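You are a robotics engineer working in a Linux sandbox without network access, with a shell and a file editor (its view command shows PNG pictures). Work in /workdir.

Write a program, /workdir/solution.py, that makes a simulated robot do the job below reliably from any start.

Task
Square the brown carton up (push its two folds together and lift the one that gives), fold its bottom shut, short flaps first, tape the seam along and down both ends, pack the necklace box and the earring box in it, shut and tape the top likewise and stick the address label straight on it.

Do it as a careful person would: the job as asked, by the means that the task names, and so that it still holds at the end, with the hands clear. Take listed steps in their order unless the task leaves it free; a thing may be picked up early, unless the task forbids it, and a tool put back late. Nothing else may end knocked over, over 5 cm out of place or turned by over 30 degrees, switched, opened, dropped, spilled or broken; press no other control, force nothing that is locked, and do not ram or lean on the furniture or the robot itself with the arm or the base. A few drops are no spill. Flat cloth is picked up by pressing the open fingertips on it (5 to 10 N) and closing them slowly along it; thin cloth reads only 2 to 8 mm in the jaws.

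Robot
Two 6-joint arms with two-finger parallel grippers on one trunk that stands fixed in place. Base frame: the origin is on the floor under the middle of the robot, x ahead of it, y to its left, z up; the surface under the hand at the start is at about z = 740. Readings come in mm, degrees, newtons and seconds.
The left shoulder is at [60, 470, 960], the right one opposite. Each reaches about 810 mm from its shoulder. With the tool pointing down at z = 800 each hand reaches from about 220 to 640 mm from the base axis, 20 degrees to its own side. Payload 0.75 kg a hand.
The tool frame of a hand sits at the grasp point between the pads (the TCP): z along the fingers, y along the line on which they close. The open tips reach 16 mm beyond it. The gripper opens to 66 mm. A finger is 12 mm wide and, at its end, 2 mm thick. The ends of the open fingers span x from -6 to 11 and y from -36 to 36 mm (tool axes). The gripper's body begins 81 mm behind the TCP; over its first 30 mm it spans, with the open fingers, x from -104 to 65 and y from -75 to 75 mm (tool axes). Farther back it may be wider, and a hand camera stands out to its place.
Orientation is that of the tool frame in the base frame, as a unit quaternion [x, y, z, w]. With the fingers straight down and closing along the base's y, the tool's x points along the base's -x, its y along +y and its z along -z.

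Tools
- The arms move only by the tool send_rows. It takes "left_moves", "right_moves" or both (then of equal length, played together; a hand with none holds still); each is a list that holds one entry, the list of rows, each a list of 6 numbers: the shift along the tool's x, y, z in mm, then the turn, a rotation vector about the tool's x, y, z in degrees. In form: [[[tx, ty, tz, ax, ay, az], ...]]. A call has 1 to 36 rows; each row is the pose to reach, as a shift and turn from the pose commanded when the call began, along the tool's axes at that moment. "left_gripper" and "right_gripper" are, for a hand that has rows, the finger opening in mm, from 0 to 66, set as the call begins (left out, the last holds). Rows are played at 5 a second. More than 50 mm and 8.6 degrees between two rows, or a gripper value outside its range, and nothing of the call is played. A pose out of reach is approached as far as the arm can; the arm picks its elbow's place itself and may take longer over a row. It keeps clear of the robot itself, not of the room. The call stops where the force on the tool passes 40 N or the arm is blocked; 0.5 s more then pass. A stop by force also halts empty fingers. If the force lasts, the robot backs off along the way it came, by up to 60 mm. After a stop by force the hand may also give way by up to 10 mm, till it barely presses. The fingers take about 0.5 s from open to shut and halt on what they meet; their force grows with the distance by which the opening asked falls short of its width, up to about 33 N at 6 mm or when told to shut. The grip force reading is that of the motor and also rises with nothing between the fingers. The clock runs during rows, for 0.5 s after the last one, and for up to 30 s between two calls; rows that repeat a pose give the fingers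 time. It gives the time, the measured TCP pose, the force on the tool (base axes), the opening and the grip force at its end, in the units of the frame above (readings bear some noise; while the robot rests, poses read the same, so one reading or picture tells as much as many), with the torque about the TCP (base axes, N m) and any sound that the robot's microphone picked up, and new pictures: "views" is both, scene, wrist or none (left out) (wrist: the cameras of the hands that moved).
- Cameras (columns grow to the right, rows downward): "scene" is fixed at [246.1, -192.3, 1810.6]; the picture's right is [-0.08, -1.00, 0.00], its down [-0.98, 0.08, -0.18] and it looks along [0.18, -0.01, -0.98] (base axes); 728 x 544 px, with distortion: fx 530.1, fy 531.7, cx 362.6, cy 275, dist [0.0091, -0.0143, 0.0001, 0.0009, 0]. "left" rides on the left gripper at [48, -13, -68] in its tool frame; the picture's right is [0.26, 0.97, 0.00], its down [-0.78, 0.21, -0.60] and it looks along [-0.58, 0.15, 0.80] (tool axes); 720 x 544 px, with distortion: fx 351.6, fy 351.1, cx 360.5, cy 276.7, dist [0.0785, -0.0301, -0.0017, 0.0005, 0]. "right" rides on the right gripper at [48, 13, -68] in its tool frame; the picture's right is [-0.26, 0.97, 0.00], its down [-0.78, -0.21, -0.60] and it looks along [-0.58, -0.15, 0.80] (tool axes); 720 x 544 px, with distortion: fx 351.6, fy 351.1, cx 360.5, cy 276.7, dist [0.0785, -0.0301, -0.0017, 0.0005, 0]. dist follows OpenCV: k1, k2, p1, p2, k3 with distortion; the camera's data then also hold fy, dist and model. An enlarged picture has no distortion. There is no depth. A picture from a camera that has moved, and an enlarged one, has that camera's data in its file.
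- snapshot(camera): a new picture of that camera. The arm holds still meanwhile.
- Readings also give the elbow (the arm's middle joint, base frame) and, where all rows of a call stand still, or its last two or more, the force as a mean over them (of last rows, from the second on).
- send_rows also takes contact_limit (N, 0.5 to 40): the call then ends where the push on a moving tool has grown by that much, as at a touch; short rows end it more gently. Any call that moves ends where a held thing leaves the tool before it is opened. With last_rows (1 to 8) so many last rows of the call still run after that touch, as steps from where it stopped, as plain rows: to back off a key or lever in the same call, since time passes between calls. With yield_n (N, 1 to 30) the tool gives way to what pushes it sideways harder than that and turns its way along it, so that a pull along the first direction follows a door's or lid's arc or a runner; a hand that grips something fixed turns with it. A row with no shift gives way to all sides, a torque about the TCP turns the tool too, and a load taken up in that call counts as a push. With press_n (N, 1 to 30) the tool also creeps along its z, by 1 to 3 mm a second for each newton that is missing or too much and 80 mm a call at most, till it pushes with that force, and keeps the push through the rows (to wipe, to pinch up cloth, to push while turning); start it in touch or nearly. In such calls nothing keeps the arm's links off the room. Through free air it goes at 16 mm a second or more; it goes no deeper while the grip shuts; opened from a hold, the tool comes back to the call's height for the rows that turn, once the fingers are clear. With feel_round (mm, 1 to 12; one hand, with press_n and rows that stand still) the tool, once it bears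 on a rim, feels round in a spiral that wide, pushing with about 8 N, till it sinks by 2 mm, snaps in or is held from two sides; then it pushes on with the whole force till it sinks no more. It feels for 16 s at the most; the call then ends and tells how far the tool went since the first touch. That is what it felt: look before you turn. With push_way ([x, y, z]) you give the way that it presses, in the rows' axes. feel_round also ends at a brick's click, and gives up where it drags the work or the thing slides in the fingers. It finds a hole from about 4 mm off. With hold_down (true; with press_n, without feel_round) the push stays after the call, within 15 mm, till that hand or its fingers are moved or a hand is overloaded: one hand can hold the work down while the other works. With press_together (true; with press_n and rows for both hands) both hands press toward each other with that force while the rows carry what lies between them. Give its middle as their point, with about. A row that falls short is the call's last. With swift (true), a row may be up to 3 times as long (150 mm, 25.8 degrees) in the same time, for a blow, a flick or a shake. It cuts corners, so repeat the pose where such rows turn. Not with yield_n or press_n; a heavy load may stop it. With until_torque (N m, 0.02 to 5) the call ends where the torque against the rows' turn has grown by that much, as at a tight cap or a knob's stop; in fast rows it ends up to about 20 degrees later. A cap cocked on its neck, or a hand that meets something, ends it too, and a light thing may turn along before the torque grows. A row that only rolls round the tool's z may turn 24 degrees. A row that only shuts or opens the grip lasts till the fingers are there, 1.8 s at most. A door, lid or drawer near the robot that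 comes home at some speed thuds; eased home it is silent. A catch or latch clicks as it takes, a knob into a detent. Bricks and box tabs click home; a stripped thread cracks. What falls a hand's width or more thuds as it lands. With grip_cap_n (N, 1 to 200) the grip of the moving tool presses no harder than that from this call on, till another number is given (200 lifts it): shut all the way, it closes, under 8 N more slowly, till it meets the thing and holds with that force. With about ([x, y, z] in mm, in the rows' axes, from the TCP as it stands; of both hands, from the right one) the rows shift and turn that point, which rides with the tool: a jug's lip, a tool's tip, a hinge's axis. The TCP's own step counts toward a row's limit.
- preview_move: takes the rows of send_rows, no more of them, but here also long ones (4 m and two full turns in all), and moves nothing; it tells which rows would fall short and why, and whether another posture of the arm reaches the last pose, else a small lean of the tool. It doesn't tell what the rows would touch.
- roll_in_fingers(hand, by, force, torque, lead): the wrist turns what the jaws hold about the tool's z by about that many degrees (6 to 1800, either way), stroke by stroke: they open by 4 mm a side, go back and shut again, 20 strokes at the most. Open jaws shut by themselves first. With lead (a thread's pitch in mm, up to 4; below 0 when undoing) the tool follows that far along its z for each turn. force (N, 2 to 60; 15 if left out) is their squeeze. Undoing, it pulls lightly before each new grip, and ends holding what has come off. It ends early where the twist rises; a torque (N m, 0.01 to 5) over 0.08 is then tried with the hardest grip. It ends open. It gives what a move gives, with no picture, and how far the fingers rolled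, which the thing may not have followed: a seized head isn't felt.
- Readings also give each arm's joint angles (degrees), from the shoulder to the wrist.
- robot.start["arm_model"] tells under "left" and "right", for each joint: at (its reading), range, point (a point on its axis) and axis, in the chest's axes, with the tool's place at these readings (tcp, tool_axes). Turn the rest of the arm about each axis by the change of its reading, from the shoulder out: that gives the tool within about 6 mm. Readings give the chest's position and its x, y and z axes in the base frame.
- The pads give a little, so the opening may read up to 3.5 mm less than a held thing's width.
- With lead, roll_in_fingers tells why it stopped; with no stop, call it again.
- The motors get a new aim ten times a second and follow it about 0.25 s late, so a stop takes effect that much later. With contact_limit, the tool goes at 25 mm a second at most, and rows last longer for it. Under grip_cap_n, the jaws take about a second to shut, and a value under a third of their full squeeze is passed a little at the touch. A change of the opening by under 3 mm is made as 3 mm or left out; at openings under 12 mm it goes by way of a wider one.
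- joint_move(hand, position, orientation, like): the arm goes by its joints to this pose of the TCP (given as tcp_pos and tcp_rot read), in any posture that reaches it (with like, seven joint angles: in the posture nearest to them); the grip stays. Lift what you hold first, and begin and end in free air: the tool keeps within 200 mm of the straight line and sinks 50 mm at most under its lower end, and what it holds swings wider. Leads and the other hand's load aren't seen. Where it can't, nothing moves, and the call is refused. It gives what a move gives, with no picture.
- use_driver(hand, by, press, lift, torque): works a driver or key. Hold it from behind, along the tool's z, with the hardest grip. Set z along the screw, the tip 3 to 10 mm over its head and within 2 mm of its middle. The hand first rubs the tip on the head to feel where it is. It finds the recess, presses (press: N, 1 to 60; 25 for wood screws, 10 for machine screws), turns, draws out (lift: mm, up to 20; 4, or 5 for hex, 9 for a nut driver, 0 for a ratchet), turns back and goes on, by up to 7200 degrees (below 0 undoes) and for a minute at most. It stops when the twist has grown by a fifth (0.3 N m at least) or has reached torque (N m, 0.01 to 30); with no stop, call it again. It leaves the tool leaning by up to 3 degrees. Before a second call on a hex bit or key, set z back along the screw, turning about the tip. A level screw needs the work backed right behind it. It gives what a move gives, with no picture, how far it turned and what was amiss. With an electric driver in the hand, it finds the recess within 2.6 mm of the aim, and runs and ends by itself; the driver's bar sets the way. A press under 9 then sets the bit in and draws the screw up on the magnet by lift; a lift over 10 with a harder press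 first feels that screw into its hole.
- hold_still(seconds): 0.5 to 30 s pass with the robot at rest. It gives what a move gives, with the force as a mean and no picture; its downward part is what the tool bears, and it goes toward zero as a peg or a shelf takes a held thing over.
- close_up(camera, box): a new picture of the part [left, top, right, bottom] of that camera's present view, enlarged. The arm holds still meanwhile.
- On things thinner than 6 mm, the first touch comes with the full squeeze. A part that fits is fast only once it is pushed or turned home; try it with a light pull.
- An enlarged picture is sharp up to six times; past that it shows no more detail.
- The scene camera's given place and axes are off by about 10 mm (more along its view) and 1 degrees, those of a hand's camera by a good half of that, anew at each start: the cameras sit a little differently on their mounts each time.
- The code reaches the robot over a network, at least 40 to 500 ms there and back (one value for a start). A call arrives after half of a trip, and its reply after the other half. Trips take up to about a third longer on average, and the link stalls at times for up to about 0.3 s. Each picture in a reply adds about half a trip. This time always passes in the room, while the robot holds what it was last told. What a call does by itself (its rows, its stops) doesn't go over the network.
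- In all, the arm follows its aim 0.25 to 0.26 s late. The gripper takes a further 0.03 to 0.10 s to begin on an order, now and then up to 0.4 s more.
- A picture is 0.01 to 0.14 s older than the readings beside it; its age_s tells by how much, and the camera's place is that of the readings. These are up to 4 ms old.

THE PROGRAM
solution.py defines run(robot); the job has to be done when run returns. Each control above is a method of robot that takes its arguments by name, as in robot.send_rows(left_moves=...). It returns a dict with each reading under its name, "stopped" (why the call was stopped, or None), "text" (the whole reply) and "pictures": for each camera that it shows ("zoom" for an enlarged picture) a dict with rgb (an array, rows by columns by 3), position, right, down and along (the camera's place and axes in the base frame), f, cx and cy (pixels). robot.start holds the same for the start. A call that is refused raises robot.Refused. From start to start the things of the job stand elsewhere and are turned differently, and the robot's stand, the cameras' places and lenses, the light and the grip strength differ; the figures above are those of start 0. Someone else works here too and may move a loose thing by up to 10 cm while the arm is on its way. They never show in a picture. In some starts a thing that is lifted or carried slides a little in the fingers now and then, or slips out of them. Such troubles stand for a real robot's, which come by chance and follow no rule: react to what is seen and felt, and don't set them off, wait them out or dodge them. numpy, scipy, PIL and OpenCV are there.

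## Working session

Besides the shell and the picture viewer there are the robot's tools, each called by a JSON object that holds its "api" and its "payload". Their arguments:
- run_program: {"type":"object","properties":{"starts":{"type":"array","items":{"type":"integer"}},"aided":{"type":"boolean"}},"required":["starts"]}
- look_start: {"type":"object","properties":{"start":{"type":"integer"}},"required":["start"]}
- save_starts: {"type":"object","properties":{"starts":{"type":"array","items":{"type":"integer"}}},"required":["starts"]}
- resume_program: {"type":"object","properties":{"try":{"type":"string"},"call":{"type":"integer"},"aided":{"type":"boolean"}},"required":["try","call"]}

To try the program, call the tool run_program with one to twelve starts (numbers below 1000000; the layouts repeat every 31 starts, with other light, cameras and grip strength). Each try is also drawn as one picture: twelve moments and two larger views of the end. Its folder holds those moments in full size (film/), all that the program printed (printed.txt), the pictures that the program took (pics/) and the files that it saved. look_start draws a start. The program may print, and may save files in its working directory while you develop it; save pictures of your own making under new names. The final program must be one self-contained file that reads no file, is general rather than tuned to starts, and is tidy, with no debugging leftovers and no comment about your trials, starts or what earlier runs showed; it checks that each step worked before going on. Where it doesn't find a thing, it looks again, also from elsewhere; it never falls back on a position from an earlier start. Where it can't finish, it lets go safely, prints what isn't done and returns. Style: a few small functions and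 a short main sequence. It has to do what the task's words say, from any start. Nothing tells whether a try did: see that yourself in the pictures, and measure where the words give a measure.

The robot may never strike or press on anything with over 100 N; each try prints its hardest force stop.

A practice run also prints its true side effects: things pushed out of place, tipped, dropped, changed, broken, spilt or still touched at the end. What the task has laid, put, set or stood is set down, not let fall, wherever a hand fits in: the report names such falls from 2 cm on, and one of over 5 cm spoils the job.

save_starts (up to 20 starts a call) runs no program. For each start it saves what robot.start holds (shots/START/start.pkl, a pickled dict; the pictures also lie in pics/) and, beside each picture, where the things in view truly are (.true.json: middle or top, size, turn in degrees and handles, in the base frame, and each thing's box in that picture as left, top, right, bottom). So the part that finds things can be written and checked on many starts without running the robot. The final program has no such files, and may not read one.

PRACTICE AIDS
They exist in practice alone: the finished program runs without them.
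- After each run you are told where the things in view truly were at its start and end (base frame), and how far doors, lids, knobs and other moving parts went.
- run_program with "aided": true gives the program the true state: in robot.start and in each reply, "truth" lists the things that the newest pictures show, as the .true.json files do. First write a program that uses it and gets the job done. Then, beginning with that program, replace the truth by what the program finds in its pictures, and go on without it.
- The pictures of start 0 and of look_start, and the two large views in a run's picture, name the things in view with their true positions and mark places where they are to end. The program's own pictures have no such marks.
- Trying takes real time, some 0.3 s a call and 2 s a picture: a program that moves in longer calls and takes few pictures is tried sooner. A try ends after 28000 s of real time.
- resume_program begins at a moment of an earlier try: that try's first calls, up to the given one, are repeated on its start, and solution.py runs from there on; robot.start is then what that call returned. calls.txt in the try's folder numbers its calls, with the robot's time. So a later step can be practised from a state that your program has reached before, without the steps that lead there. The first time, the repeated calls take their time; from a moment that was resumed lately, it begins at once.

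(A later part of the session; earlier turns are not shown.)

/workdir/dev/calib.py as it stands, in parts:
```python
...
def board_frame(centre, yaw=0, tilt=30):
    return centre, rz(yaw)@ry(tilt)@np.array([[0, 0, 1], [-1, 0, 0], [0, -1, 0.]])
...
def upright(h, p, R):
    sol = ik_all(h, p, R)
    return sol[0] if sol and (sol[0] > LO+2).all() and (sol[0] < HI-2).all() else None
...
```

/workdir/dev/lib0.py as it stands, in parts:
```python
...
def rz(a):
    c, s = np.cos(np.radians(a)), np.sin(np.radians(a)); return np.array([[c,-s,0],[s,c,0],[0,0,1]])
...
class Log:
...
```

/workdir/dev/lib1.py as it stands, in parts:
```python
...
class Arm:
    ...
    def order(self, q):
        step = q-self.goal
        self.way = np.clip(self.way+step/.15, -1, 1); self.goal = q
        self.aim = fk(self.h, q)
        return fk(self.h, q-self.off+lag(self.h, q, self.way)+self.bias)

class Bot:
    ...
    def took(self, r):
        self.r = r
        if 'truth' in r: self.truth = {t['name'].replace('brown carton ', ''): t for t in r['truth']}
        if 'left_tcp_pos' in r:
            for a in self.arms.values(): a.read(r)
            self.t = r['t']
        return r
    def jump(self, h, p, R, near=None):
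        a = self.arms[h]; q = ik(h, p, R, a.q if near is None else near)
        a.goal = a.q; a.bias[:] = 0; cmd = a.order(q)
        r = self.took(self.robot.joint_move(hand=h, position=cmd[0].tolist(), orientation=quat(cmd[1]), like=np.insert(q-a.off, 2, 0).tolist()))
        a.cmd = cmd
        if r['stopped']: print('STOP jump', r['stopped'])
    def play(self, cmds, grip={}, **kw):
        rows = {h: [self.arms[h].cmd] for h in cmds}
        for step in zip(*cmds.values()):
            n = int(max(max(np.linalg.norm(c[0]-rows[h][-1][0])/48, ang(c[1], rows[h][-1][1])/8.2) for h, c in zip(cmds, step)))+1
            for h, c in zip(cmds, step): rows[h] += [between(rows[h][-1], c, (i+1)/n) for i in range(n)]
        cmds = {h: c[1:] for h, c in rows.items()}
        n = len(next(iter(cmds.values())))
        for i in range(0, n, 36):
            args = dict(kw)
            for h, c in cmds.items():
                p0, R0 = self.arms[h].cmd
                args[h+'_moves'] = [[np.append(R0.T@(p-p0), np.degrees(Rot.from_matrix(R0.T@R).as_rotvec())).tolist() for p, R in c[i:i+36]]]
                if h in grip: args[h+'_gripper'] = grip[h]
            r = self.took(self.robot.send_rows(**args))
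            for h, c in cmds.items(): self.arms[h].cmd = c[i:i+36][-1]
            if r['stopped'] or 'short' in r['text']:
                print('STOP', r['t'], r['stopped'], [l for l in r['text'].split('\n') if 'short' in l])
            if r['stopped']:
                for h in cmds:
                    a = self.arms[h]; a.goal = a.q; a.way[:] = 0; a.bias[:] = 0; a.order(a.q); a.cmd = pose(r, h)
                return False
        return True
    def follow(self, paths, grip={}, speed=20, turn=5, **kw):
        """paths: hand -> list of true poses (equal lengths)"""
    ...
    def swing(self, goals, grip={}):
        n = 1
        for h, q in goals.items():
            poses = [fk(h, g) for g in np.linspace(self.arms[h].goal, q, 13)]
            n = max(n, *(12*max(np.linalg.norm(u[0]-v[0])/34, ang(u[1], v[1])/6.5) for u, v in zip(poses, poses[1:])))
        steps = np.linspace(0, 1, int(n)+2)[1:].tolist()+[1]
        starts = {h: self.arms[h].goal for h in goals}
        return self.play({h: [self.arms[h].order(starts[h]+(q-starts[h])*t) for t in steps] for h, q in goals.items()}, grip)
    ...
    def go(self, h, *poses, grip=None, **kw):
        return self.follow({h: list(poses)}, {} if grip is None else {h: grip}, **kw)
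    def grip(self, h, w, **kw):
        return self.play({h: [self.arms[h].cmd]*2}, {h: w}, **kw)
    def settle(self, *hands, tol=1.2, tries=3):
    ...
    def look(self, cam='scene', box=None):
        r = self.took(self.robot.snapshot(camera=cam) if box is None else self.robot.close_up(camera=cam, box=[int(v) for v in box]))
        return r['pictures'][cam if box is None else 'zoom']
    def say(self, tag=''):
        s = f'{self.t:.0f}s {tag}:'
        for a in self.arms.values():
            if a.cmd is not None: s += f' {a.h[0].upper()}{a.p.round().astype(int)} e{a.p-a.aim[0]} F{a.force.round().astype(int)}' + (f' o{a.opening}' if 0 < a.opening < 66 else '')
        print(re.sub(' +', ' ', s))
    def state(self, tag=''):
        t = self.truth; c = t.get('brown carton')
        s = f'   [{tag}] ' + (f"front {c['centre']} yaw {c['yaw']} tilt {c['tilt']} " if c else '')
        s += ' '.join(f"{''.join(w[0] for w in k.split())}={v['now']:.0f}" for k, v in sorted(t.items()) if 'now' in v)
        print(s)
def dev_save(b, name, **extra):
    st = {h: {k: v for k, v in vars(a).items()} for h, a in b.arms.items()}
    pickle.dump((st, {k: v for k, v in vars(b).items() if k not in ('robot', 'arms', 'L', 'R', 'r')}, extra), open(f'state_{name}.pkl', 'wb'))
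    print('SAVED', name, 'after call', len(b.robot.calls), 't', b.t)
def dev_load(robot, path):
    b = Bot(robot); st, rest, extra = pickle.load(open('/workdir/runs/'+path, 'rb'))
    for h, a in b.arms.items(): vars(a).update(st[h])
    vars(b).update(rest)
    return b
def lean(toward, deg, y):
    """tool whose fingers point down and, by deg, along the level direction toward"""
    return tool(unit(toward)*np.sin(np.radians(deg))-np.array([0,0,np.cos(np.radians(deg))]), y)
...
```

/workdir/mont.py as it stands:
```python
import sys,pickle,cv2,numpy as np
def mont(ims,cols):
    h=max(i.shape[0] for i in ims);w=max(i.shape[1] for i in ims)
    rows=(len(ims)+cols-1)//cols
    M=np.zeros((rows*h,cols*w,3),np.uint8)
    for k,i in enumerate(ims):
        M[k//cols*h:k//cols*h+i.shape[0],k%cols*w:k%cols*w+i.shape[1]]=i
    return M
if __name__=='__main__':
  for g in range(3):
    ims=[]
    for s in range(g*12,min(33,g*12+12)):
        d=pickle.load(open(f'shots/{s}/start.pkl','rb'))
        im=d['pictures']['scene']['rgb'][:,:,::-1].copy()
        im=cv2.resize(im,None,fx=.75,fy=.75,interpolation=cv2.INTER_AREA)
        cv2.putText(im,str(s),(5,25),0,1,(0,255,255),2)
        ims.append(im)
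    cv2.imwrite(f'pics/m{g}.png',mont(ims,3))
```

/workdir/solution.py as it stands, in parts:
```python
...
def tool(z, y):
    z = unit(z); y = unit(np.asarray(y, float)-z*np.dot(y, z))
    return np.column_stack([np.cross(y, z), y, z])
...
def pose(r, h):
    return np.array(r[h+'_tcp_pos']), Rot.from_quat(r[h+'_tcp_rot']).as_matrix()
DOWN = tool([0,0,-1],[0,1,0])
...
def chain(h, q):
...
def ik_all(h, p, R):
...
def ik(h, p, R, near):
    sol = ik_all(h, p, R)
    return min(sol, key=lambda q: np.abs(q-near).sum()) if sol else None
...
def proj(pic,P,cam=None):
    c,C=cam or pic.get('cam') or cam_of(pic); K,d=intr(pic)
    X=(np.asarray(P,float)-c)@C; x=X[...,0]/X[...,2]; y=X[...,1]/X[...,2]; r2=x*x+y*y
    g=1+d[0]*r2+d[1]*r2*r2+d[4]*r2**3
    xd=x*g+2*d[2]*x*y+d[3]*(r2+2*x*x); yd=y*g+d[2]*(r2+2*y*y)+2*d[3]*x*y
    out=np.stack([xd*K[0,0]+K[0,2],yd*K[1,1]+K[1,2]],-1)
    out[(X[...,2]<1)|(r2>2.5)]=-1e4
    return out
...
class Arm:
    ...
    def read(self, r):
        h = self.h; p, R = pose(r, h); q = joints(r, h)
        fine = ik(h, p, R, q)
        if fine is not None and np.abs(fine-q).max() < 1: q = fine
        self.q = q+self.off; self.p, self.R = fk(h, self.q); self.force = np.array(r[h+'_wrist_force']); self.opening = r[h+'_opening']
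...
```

View /workdir/pics/a.png

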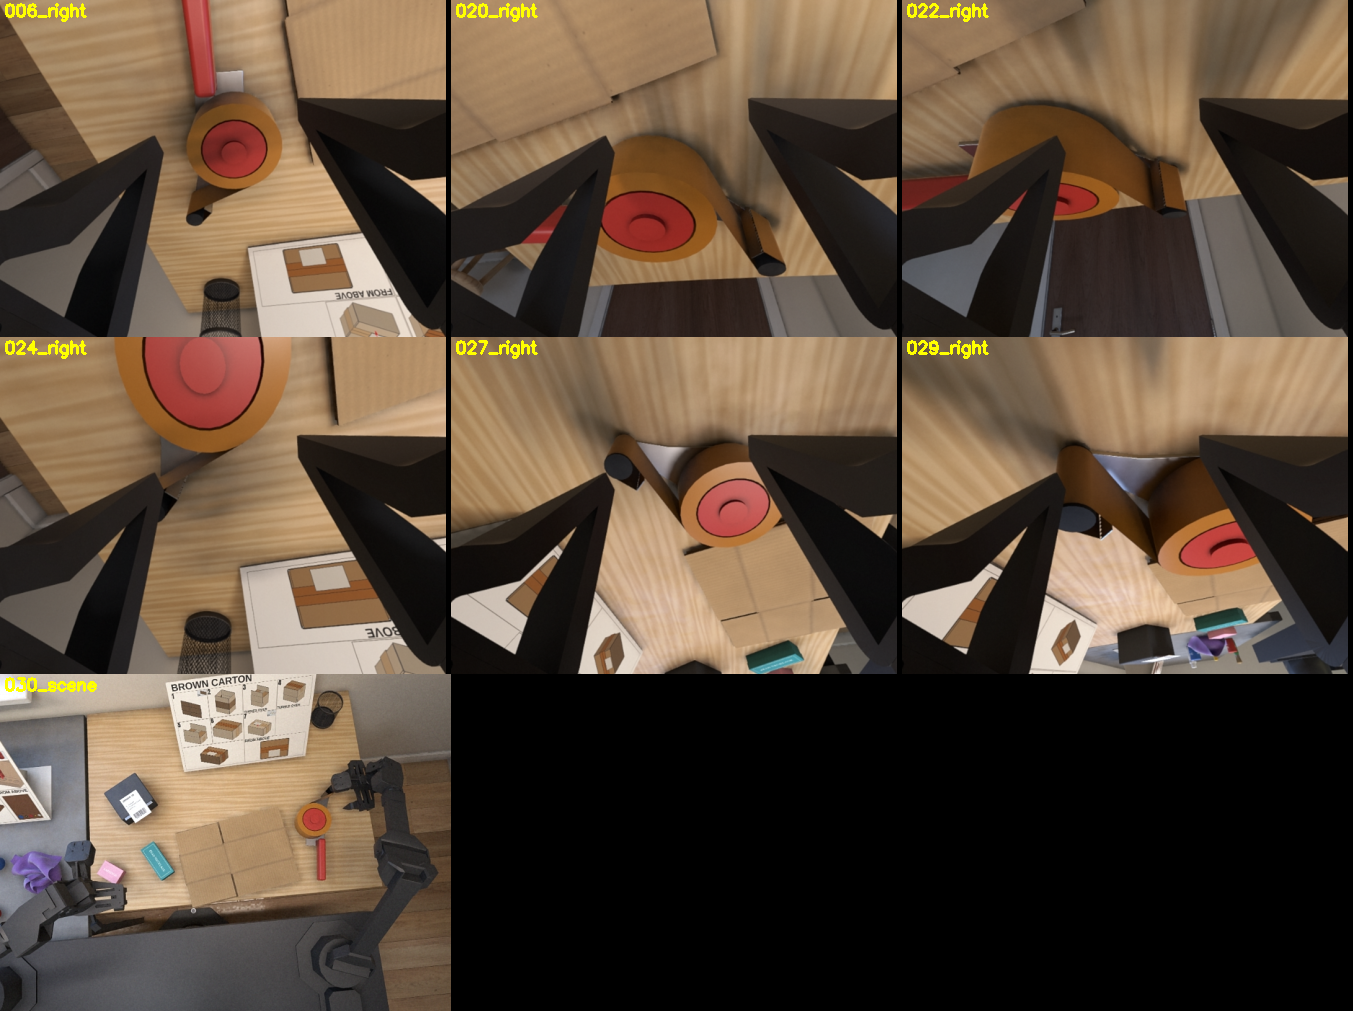

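```bash
cd /workdir && cat summ.py && cat > dev/lay.py <<'E'
import json,glob,numpy as np,cv2,sys
sys.path.insert(0,'/workdir')
from mont import mont
def truth(s):
    T={}
    for f in glob.glob(f'/workdir/shots/{s}/pics/*.true.json'):
        t=json.load(open(f))
        for x in (t if isinstance(t,list) else t.get('things',t)): T[x['name']]=x
    return T
def rect(c,yaw,x0,x1,y0,y1):
    a=np.radians(yaw); R=np.array([[np.cos(a),-np.sin(a)],[np.sin(a),np.cos(a)]])
    return np.array([[x0,y0],[x1,y0],[x1,y1],[x0,y1]])@R.T+np.array(c[:2])
if __name__=='__main__':
  ims=[];S=.24
  px=lambda P:np.round(np.column_stack([(420-P[:,1])*S,(880-P[:,0])*S])).astype(np.int32)
  for s in range(31):
    T=truth(s); im=np.full((int(720*S),int(1120*S),3),255,np.uint8)
    for y in range(-600,401,200): cv2.polylines(im,[px(np.array([[160,y],[880,y]]))],0,(150,150,150) if y==0 else (225,225,225))
    for x in (200,400,600,800): cv2.polylines(im,[px(np.array([[x,-700],[x,420]]))],0,(225,225,225))
    for n,t in T.items():
        if n=='brown carton': cv2.polylines(im,[px(rect(t['centre'],t['yaw'],-105,255,-125,125))],1,(0,100,180),1)
        elif 'carton' in n and 'leaflet' not in n: continue
        elif 'size' in t and 'centre' in t:
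            w,l=t['size'][0]/2,t['size'][1]/2
            col={'necklace box':(150,150,0),'earring box':(200,100,255),'tape gun':(0,0,255),'address label':(0,180,0)}.get(n,(60,60,60))
            cv2.polylines(im,[px(rect(t['centre'],t['yaw'],-w,w,-l,l))],1,col,1)
    cv2.putText(im,str(s),(3,14),0,.5,(0,0,0),1); cv2.rectangle(im,(0,0),im.shape[1::-1],(0,0,0)); ims.append(im)
  cv2.imwrite('/workdir/pics/a.png',mont(ims,6))
E
python3 dev/lay.py
```

```text
import json,pickle,sys
for s in range(33):
    th={}
    for c in ['scene','left','right']:
        for t in json.load(open(f'shots/{s}/pics/000_{c}.true.json'))['things']:
            th.setdefault(t['name'],t)
    d=pickle.load(open(f'shots/{s}/start.pkl','rb'))
    print('==',s,d['left_tcp_pos'],d['right_tcp_pos'],d['chest position'], d['pictures']['scene']['position'])
    for n,t in th.items():
        if 'flap' in n: continue
        print('   ',n,t.get('centre',t.get('top')),t.get('size'),t.get('yaw'),t.get('pivot',''),t.get('now',''))
```

View /workdir/pics/a.png

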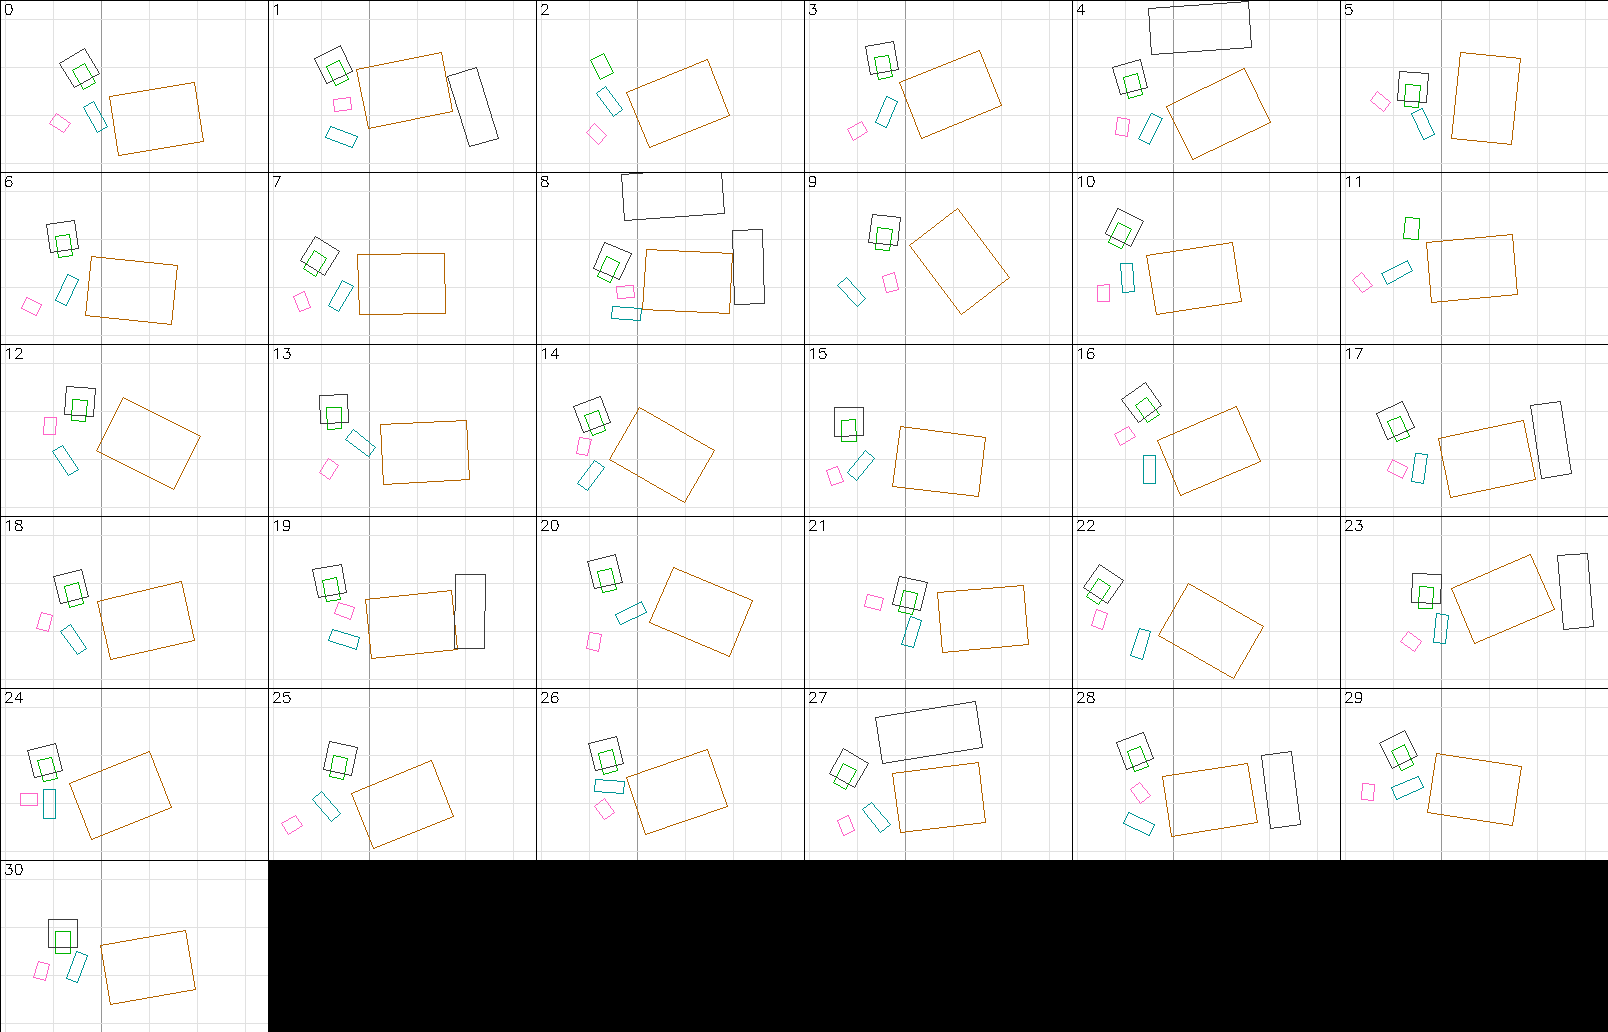

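```bash
cd /workdir && cat > dev/e7.py <<'E'
def run(robot):
    robot=Log(robot); b=dev_load(robot,'010_start7/state_cal.pkl')
    o=np.array([415,-60,740.]); C=rz(-89); ex,ey=C[:,0],C[:,1]
    P=lambda x,y,z:o+C@[x,y,z]
    RL=lean(ex,42,-ex); RR=lean(-ex,27,-ex)
    tl=lambda x,z:(P(x,38,z)-RL@[4,0,16],RL)
    tr=lambda x,z:(P(x,38,z)-RR@[4,-33,16],RR)
    b.swing({'left':upright('left',*tl(-118,120)),'right':upright('right',*tr(275,120))},{'left':0,'right':66})
    b.follow({'left':[tl(-116,15)],'right':[tr(272,20)]}); b.settle('left','right')
    b.follow({'left':[tl(-114,0),tl(-109,0)],'right':[tr(268,8.5),tr(260,8.5)]},speed=5); b.settle('right',tol=.7); b.say(); b.look(); b.state()
    for l,r in ((2,2),(8,4),(14,8),(14,16),(14,22)):
        ok=b.follow({'left':[tl(-106+l,-1)],'right':[tr(255-r,8.5)]},speed=3); b.say((l,r)); b.state()
    b.look('left'); b.look('right')
    for z in (4,8,14,22,35,50):
        ok=b.follow({'left':[tl(-106+14,-1)],'right':[tr(255-22-(150-np.sqrt(150**2-z*z)),8.5+z)]},speed=3); b.say(z); b.look(); b.state()
        if not ok: break
    b.look('left'); b.look('right')
E
./mk e7
```

```text
(no output)
```

{"api": "resume_program", "payload": {"try": "010_start7", "call": 32, "aided": true}}

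```text
start 7: the program ran to its end; ended at 139 s after 25 calls; force stops 2, the hardest at 40 N; side effects: none; picture: runs/016_start7/film.png
truly, at the start (base frame, mm): brown carton middle [415.0, -60.0, 742.0], turned -89.0 degrees; necklace box middle [366.0, 119.0, 755.0], turned -120.0 degrees; brown carton inside top [371.0, -61.0, 818.0], turned -89.0 degrees; earring box middle [341.0, 282.0, 757.0], turned -69.0 degrees; address label middle [501.0, 226.0, 815.0], turned -122.0 degrees; label feeder middle [533.0, 206.0, 777.0], turned -122.0 degrees; brown carton left bottom flap middle [330.0, -32.0, 748.0], turned to 0.0 degrees (shut 90.0, open 0.0); brown carton front bottom flap middle [327.0, -62.0, 742.0], turned to 0.0 degrees (shut 90.0, open 0.0); brown carton left wall middle [415.0, -30.0, 748.0], turned to 2.0 degrees (shut 90.0, open 0.0); brown carton back bottom flap middle [330.0, -212.0, 751.0], turned to 0.0 degrees (shut 90.0, open 0.0); brown carton back wall middle [419.0, -210.0, 751.0], turned to 178.0 degrees (shut 90.0, open 0.0); brown carton left top flap middle [500.0, -28.0, 748.0], turned to 0.0 degrees (shut 90.0, open 0.0); brown carton front top flap middle [504.0, -58.0, 742.0], turned to 0.0 degrees (shut 90.0, open 0.0); brown carton back top flap middle [508.0, -208.0, 751.0], turned to 0.0 degrees (shut 90.0, open 0.0); duster middle [336.0, 502.0, 760.0], its own corners [[322.0, 521.0, 741.0], [285.0, 430.0, 746.0], [390.0, 440.0, 741.0], [392.0, 612.0, 741.0]], 18% lying open
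truly, at the end (base frame, mm): brown carton middle [415.0, -60.0, 742.0], turned -89.0 degrees; necklace box middle [366.0, 119.0, 755.0], turned -120.0 degrees; brown carton inside top [371.0, -61.0, 818.0], turned -89.0 degrees; earring box middle [341.0, 282.0, 757.0], turned -69.0 degrees; address label middle [501.0, 226.0, 815.0], turned -122.0 degrees; brown carton left top flap middle [500.0, -28.0, 748.0], turned to 0.0 degrees (shut 90.0, open 0.0); brown carton left wall middle [415.0, -30.0, 748.0], turned to 2.0 degrees (shut 90.0, open 0.0); brown carton back top flap middle [508.0, -208.0, 751.0], turned to 0.0 degrees (shut 90.0, open 0.0); brown carton front top flap middle [504.0, -58.0, 742.0], turned to 0.0 degrees (shut 90.0, open 0.0); brown carton back wall middle [419.0, -210.0, 751.0], turned to 178.0 degrees (shut 90.0, open 0.0); brown carton left bottom flap middle [330.0, -32.0, 748.0], turned to 0.0 degrees (shut 90.0, open 0.0); brown carton back bottom flap middle [330.0, -212.0, 751.0], turned to 0.0 degrees (shut 90.0, open 0.0); brown carton front bottom flap middle [327.0, -62.0, 742.0], turned to 0.0 degrees (shut 90.0, open 0.0); label feeder middle [533.0, 206.0, 777.0], turned -122.0 degrees; red tape gun middle [424.0, -465.0, 769.0], turned 16.0 degrees; carton leaflet middle [731.0, -118.0, 873.0], turned -83.0 degrees
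truly, parts that move: brown carton left bottom flap turns from 90 (shut) to 0 (open) degrees: 0 at the start, 0 to 0 on the way, 0 at the end; brown carton front bottom flap turns from 90 (shut) to 0 (open) degrees: 0 at the start, 0 to 0 on the way, 0 at the end; brown carton left wall turns from 90 (shut) to 0 (open) degrees: 2 at the start, 2 to 2 on the way, 2 at the end; brown carton back bottom flap turns from 90 (shut) to 0 (open) degrees: 0 at the start, 0 to 0 on the way, 0 at the end; brown carton back wall turns from 90 (shut) to 0 (open) degrees: 178 at the start, 178 to 178 on the way, 178 at the end; brown carton left top flap turns from 90 (shut) to 0 (open) degrees: 0 at the start, 0 to 0 on the way, 0 at the end; brown carton front top flap turns from 90 (shut) to 0 (open) degrees: 0 at the start, 0 to 0 on the way, 0 at the end; brown carton back top flap turns from 90 (shut) to 0 (open) degrees: 0 at the start, 0 to 0 on the way, 0 at the end
STOP 113.7 stopped in row 6 (left hand): the force on the tool passed its limit at 40 N (the readings are from after the stop); the commanded pose is now the measured one []
STOP 116.6 stopped in row 10 (left hand): the force on the tool passed its limit at 40 N (the readings are from after the stop); the commanded pose is now the measured one []
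117s : L[462 51 801] e[0. 0. 0.] F[-1 0 2] R[ 468 -305 791] e[0. 0. 0.] F[-1 0 -1]
   [] bbf=0 btf=0 bw=178 fbf=0 ftf=0 lbf=0 ltf=0 lw=2
121s (2, 2): L[457 47 769] e[ 1.8 -8.7 18. ] F[-7 2 6] R[ 466 -290 787] e[5.2 0.5 9.2] F[-9 -2 3]
   [] bbf=0 btf=0 bw=178 fbf=0 ftf=0 lbf=0 ltf=0 lw=2
122s (8, 4): L[458 46 764] e[ 3.3 -3.1 12.7] F[-14 10 7] R[ 465 -287 787] e[4.1 0.9 9.1] F[-8 -2 3]
   [] bbf=0 btf=0 bw=178 fbf=0 ftf=0 lbf=0 ltf=0 lw=2
124s (14, 8): L[459 41 763] e[ 3.7 -2.1 12.4] F[-12 9 6] R[ 464 -283 786] e[3.1 0.8 8.6] F[-10 -3 4]
   [] bbf=0 btf=0 bw=178 fbf=0 ftf=0 lbf=0 ltf=0 lw=2
125s (14, 16): L[459 41 763] e[ 4. -2.4 12.5] F[-12 9 5] R[ 465 -275 786] e[3.8 1.3 8.2] F[-11 -4 5]
   [] bbf=0 btf=0 bw=178 fbf=0 ftf=0 lbf=0 ltf=0 lw=2
126s (14, 22): L[459 41 764] e[ 4.1 -2.7 12.8] F[-10 9 4] R[ 464 -269 786] e[3.7 0.9 8.3] F[-10 -4 4]
   [] bbf=0 btf=0 bw=178 fbf=0 ftf=0 lbf=0 ltf=0 lw=2
128s 4: L[460 40 764] e[ 4.4 -3. 12.9] F[-9 7 5] R[ 465 -269 790] e[4.7 1.4 8.4] F[-3 -1 -8]
   [] front [415.0, -60.0, 742.0] yaw -89.0 tilt 0 bbf=0 btf=0 bw=178 fbf=0 ftf=0 lbf=0 ltf=0 lw=2
130s 8: L[460 40 764] e[ 4.5 -3.2 13. ] F[-8 7 4] R[ 466 -268 796] e[ 5.8 1.8 10. ] F[ 3 0 -8]
   [] front [415.0, -60.0, 742.0] yaw -89.0 tilt 0 bbf=0 btf=0 bw=178 fbf=0 ftf=0 lbf=0 ltf=0 lw=2
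132s 14: L[460 40 764] e[ 5.1 -3.1 12.9] F[-7 6 4] R[ 466 -268 802] e[ 5.6 1.3 10.1] F[ 3 0 -7]
   [] front [415.0, -60.0, 742.0] yaw -89.0 tilt 0 bbf=0 btf=0 bw=178 fbf=0 ftf=0 lbf=0 ltf=0 lw=2
133s 22: L[460 40 764] e[ 5.1 -3.3 12.8] F[-6 4 5] R[ 466 -267 810] e[ 5.5 1.5 10. ] F[ 3 1 -8]
   [] front [415.0, -60.0, 742.0] yaw -89.0 tilt 0 bbf=0 btf=0 bw=178 fbf=0 ftf=0 lbf=0 ltf=0 lw=2
135s 35: L[460 40 764] e[ 5.2 -3.4 12.7] F[-5 4 4] R[ 465 -265 821] e[4.2 0.7 8.5] F[-2 -2 -8]
   [] front [415.0, -60.0, 742.0] yaw -89.0 tilt 0 bbf=0 btf=0 bw=178 fbf=0 ftf=0 lbf=0 ltf=0 lw=2
138s 50: L[460 40 763] e[ 5.2 -3.5 12.6] F[-4 3 3] R[ 464 -260 837] e[3.3 1.3 9. ] F[-1 -1 -9]
   [] front [415.0, -60.0, 742.0] yaw -89.0 tilt 0 bbf=0 btf=0 bw=178 fbf=0 ftf=0 lbf=0 ltf=0 lw=2
```

View /workdir/runs/016_start7/film.png

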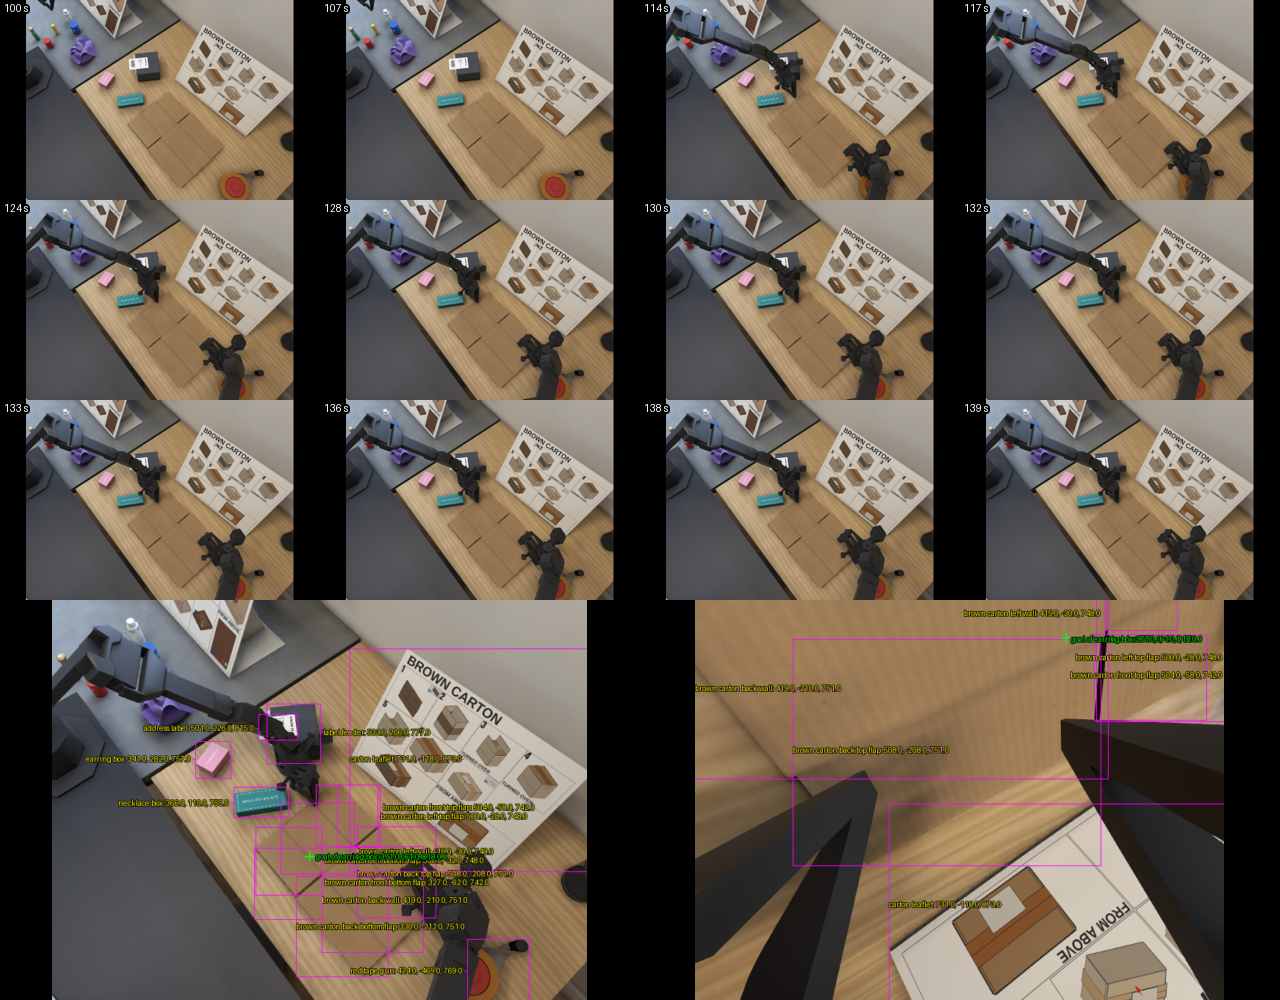

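```bash
cd /workdir && sed -n 30,40p runs/016_start7/calls.txt | cut -c1-260; cat > /tmp/t.py <<'E'
exec(open('/workdir/solution.py').read())
o=np.array([415,-60,740.]); C=rz(-89); ex,ey=C[:,0],C[:,1]
P=lambda x,y,z:o+C@[x,y,z]
RL=lean(ex,42,-ex)
tl=lambda x,z:(P(x,38,z)-RL@[4,0,16],RL)
print(ik_all('left',*tl(-118,120)),ik_all('left',*tl(-110,0)))
E
python3 /tmp/t.py
```

```text
30 99.7 s snapshot
31 100.1 s close_up
32 106.8 s snapshot
33 111.4 s send_rows
34 113.7 s send_rows
35 116.6 s send_rows
36 116.9 s snapshot
37 121.2 s send_rows
38 122.4 s send_rows
39 123.6 s send_rows
40 124.9 s send_rows
[array([34.2, 34.1, 87. , 51.3, 44.5,  1.8]), array([  34.2,   34.1,   87. , -128.7,  -44.5, -178.2])] [array([ 35. ,  49.1,  85.6,  65. ,  36.7, -15.5]), array([  35. ,   49.1,   85.6, -115. ,  -36.7,  164.5])]
```

```bash
cd /workdir
cat > dev/col.py <<'E'
def lattice(lo, hi, step=22):
    return np.stack(np.meshgrid(*[np.linspace(a, b, int(abs(b-a)/step)+2) for a, b in zip(lo, hi)]), -1).reshape(-1, 3)
BODY = np.vstack([lattice((-22, -75, -103), (22, 75, -81)), lattice((-104, -22, -111), (-30, 22, -96)), lattice((-125, -22, -145), (-30, 22, -111)),
                  lattice((30, -24, -92), (65, 24, -66)), lattice((-35, -35, -200), (35, 35, -103), 36)])
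FINGER = np.vstack([np.linspace(a, b, 6) for a, b in (((-1, 0, 16), (-34, 4, -62)), ((9, 0, 16), (31, 4, -62)), ((-1, 2, 16), (-34, 33, -62)), ((9, 2, 16), (31, 33, -62)))])
def hand_points(opening, fingers=True):
    f = FINGER[FINGER[:, 2] < (99 if fingers else -10)]+[0, opening/2, 0]
    return np.vstack([BODY, f, f*[1, -1, 1]])
def hull(h, q, opening, fingers=True):
    """Balls that cover the hand and the arm: their middles and radii."""
    p, R, _, pts = chain(h, q)
    hand = p+hand_points(opening, fingers)@R.T
    arm = np.vstack([np.linspace(pts[3], pts[2], 9), np.linspace(pts[2], pts[1], 7)[1:5]])
    return np.vstack([hand, arm]), np.r_[np.zeros(len(hand)), np.full(len(arm), 42)]
class Box:
    def __init__(self, centre, R, size):
        self.c, self.R, self.half = np.asarray(centre, float), R, np.asarray(size, float)/2
    def distance(self, P):
        d = np.abs((P-self.c)@self.R)-self.half
        return np.linalg.norm(np.maximum(d, 0), axis=-1)+np.minimum(d.max(-1), 0)
def gaps(h, q, opening, room, fingers=True):
    P, r = hull(h, q, opening, fingers)
    return {name: (box.distance(P)-r).min() for name, box in room.items()}
def dev_room(truth):
    room = {'table': Box((700, -150, 700), np.eye(3), (900, 1400, 80)), 'stand': Box((-130, 0, 733), np.eye(3), (600, 1300, 200))}
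    for n in ('necklace box', 'earring box', 'label feeder', 'red tape gun'):
        if n in truth: t = truth[n]; room[n] = Box(t['centre'], rz(t['yaw']), t['size'])
    if 'carton leaflet' in truth:
        t = truth['carton leaflet']; o, B = board_frame(np.array(t['centre']), t['yaw']+90); room['leaflet'] = Box(o, B, (420, 301, 10))
    return room
TRUTH7 = {'necklace box': dict(centre=[366, 119, 755], size=[50, 120, 30], yaw=-120), 'earring box': dict(centre=[341, 282, 757], size=[50, 70, 34], yaw=-69),
          'label feeder': dict(centre=[533, 206, 777], size=[120, 118, 75], yaw=-122), 'red tape gun': dict(centre=[424, -465, 769], size=[307, 125, 58], yaw=16),
          'carton leaflet': dict(centre=[731, -118, 873], yaw=-83)}
def show_gaps(tag, h, pose, opening, room, near=None):
    q = upright(h, *pose) if near is None else ik(h, *pose, near)
    if q is None: print(tag, h, 'NO IK', ik_all(h, *pose)); return
    print(tag, h, q.round(), {k: round(v) for k, v in gaps(h, q, opening, room, False).items() if v < 25})
E
sed -i 's#dev/calib.py#dev/calib.py dev/col.py#' mk
python3 - <<'E'
s=open('/workdir/dev/lib1.py').read()
s=s.replace("""                for h in cmds:
                    a = self.arms[h]; a.goal = a.q; a.way[:] = 0; a.bias[:] = 0; a.order(a.q); a.cmd = pose(r, h)
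                return False""","""                for h in cmds: self.jump(h, self.arms[h].p, self.arms[h].R)
                return False""")
open('/workdir/dev/lib1.py','w').write(s)
E
./mk e7; cat > /tmp/t.py <<'E'
exec(open('/workdir/solution.py').read())
o=np.array([415,-60,740.]); C=rz(-89); ex,ey=C[:,0],C[:,1]
P=lambda x,y,z:o+C@[x,y,z]
room=dev_room(TRUTH7)
for l in (30,36,42):
  for s in (1,-1):
    RL=lean(ex,l,-ex*s)
    for y in (38,10,-35):
        tl=lambda x,z:(P(x,y,z)-RL@[4,0,16],RL)
        show_gaps((l,s,y),'left',tl(-112,1),0,room)
RR=lean(-ex,27,-ex)
for y in (38,10,-35): show_gaps(y,'right',(P(265,y,8)-RR@[4,-33,16],RR),66,room)
E
python3 /tmp/t.py
```

```text
(30, 1, 38) left [38. 49. 80. 39. 38. 11.] {'table': 21, 'necklace box': 10, 'label feeder': -5}
(30, 1, 10) left [40. 45. 86. 41. 35.  9.] {'table': 21, 'necklace box': -3, 'label feeder': 10}
(30, 1, -35) left [44. 41. 96. 47. 29.  6.] {'table': 21, 'necklace box': -6}
(30, -1, 38) left [  39.   48.   82.   39.   37. -169.] {'table': 21, 'necklace box': 4, 'label feeder': -1}
(30, -1, 10) left [  41.   45.   88.   42.   33. -171.] {'table': 21, 'necklace box': -7, 'label feeder': 16}
(30, -1, -35) left NO IK [array([  44.9,   40.2,   97.7,   47.9,   28. , -174.4]), array([  44.9,   40.2,   97.7, -132.1,  -28. ,    5.6])]
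(36, 1, 38) left [36. 48. 83. 52. 36. -2.] {'table': 18, 'necklace box': 6, 'label feeder': -10}
(36, 1, 10) left [39. 45. 90. 56. 33. -6.] {'table': 18, 'necklace box': -4, 'label feeder': 4}
(36, 1, -35) left [ 42.  41.  99.  65.  28. -12.] {'table': 18, 'necklace box': -8, 'label feeder': 17}
(36, -1, 38) left NO IK [array([ 37.1,  47.5,  85.1,  52.9,  35.5, 176.9]), array([  37.1,   47.5,   85.1, -127.1,  -35.5,   -3.1])]
(36, -1, 10) left NO IK [array([ 39.2,  44.5,  91.7,  57.5,  32.2, 173.2]), array([  39.2,   44.5,   91.7, -122.5,  -32.2,   -6.8])]
(36, -1, -35) left [ 43.  40. 101.  66.  27. 167.] {'table': 18, 'necklace box': -5}
(42, 1, 38) left [ 35.  49.  86.  65.  37. -16.] {'table': 15, 'necklace box': 1, 'label feeder': -14}
(42, 1, 10) left [ 37.  46.  93.  71.  34. -21.] {'table': 15, 'necklace box': -8, 'label feeder': -5}
(42, 1, -35) left [ 41.  42. 102.  81.  30. -30.] {'table': 15, 'necklace box': -9, 'label feeder': 6}
(42, -1, 38) left [ 35.  48.  88.  67.  36. 163.] {'table': 15, 'necklace box': -1, 'label feeder': -10}
(42, -1, 10) left [ 37.  45.  94.  72.  33. 158.] {'table': 15, 'necklace box': -9, 'label feeder': 13}
(42, -1, -35) left [ 41.  41. 104.  83.  30. 149.] {'table': 15, 'necklace box': -8}
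38 right [ 11.  33. 106.  40.  44. -20.] {'red tape gun': 5}
10 right [ 12.  29. 113.  43.  41. -23.] {'red tape gun': 5}
-35 right [ 13.  24. 123.  48.  37. -29.] {'red tape gun': 11}
```

```bash
cd /workdir && cat > /tmp/t.py <<'E'
exec(open('/workdir/solution.py').read())
import sys; sys.path.insert(0,'/workdir')
from mont import mont
ims=[];S=.33
for s in (21,23,11,5,13,1,22,6,24,8,15,9):
    d=pickle.load(open(f'/workdir/shots/{s}/start.pkl','rb')); pic=d['pictures']['scene']
    u,v=np.meshgrid(np.arange(int(1300*S)),np.arange(int(760*S)))
    P=np.dstack([900-v/S,550-u/S,np.full(u.shape,740.)]); uv=proj(pic,P).astype(np.float32)
    im=cv2.remap(pic['rgb'][...,::-1].copy(),uv[...,0],uv[...,1],cv2.INTER_LINEAR)
    for y in range(-600,401,200):
        for x in (200,400,600,800): cv2.drawMarker(im,(int((550-y)*S),int((900-x)*S)),(0,0,255) if y==0 else (255,255,0),0,7)
    cv2.putText(im,str(s),(3,14),0,.5,(0,255,255),2); ims.append(im)
cv2.imwrite('/workdir/pics/a.png',mont(ims,3))
E
python3 /tmp/t.py
```

```text
(no output)
```

View /workdir/pics/a.png

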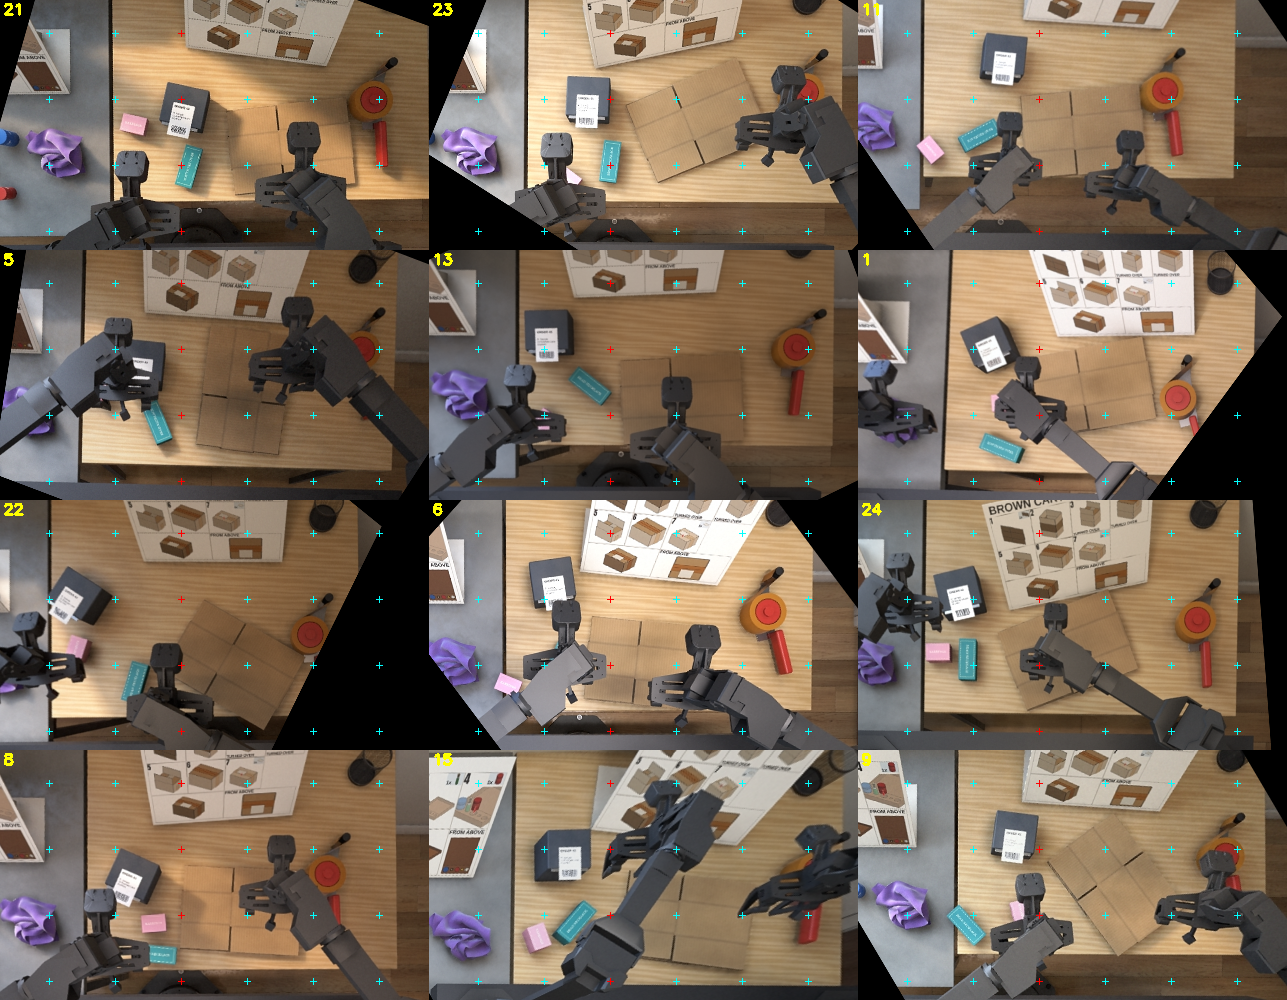

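```bash
cd /workdir && cat > dev/e7.py <<'E'
def over(yaw): return rz(yaw)@DOWN
def run(robot):
    robot=Log(robot); b=dev_load(robot,'010_start7/state_cal.pkl')
    room=dev_room(TRUTH7)
    A=np.array([366,119,762.]); B=np.array([425,285,763.])
    b.swing({'left':upright('left',A+100*Z,over(-30))},{'left':66})
    b.go('left',(A,over(-30))); b.settle('left'); b.grip('left',44); b.say('gripped')
    b.go('left',(A+90*Z,over(-30)),(B+90*Z,over(-90)),(B,over(-90))); b.settle('left'); b.grip('left',66); b.go('left',(B+100*Z,over(-90)))
    b.look(); print(b.truth.get('necklace box'))
    o=np.array([415,-60,740.]); C=rz(-89); ex,ey=C[:,0],C[:,1]
    P=lambda x,y,z:o+C@[x,y,z]
    RL=lean(ex,42,ex); RR=lean(-ex,27,-ex)
    tl=lambda x,z:(P(x,-30,z)-RL@[4,0,16],RL)
    tr=lambda x,z:(P(x,-30,z)-RR@[4,-33,16],RR)
    b.swing({'left':upright('left',*tl(-118,100)),'right':upright('right',*tr(275,120))},{'left':0,'right':66})
    b.follow({'left':[tl(-116,15)],'right':[tr(272,20)]}); b.settle('left','right')
    dev_save(b,'ready')
    b.follow({'left':[tl(-114,0),tl(-109,0)],'right':[tr(268,8.5),tr(260,8.5)]},speed=5); b.settle('right',tol=.7); b.say(); b.look(); b.state()
    for l,r in ((2,2),(8,4),(14,8),(14,16),(14,22)):
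        ok=b.follow({'left':[tl(-106+l,-1)],'right':[tr(255-r,8.5)]},speed=3); b.say((l,r)); b.state()
        if not ok: return
    b.look('left'); b.look('right')
    for z in (4,8,14,22,35,50):
        ok=b.follow({'left':[tl(-106+14,-1)],'right':[tr(255-22-(150-np.sqrt(150**2-z*z)),8.5+z)]},speed=3); b.say(z); b.look(); b.state()
        if not ok: break
    b.look('left'); b.look('right')
E
./mk e7
```

```text
(no output)
```

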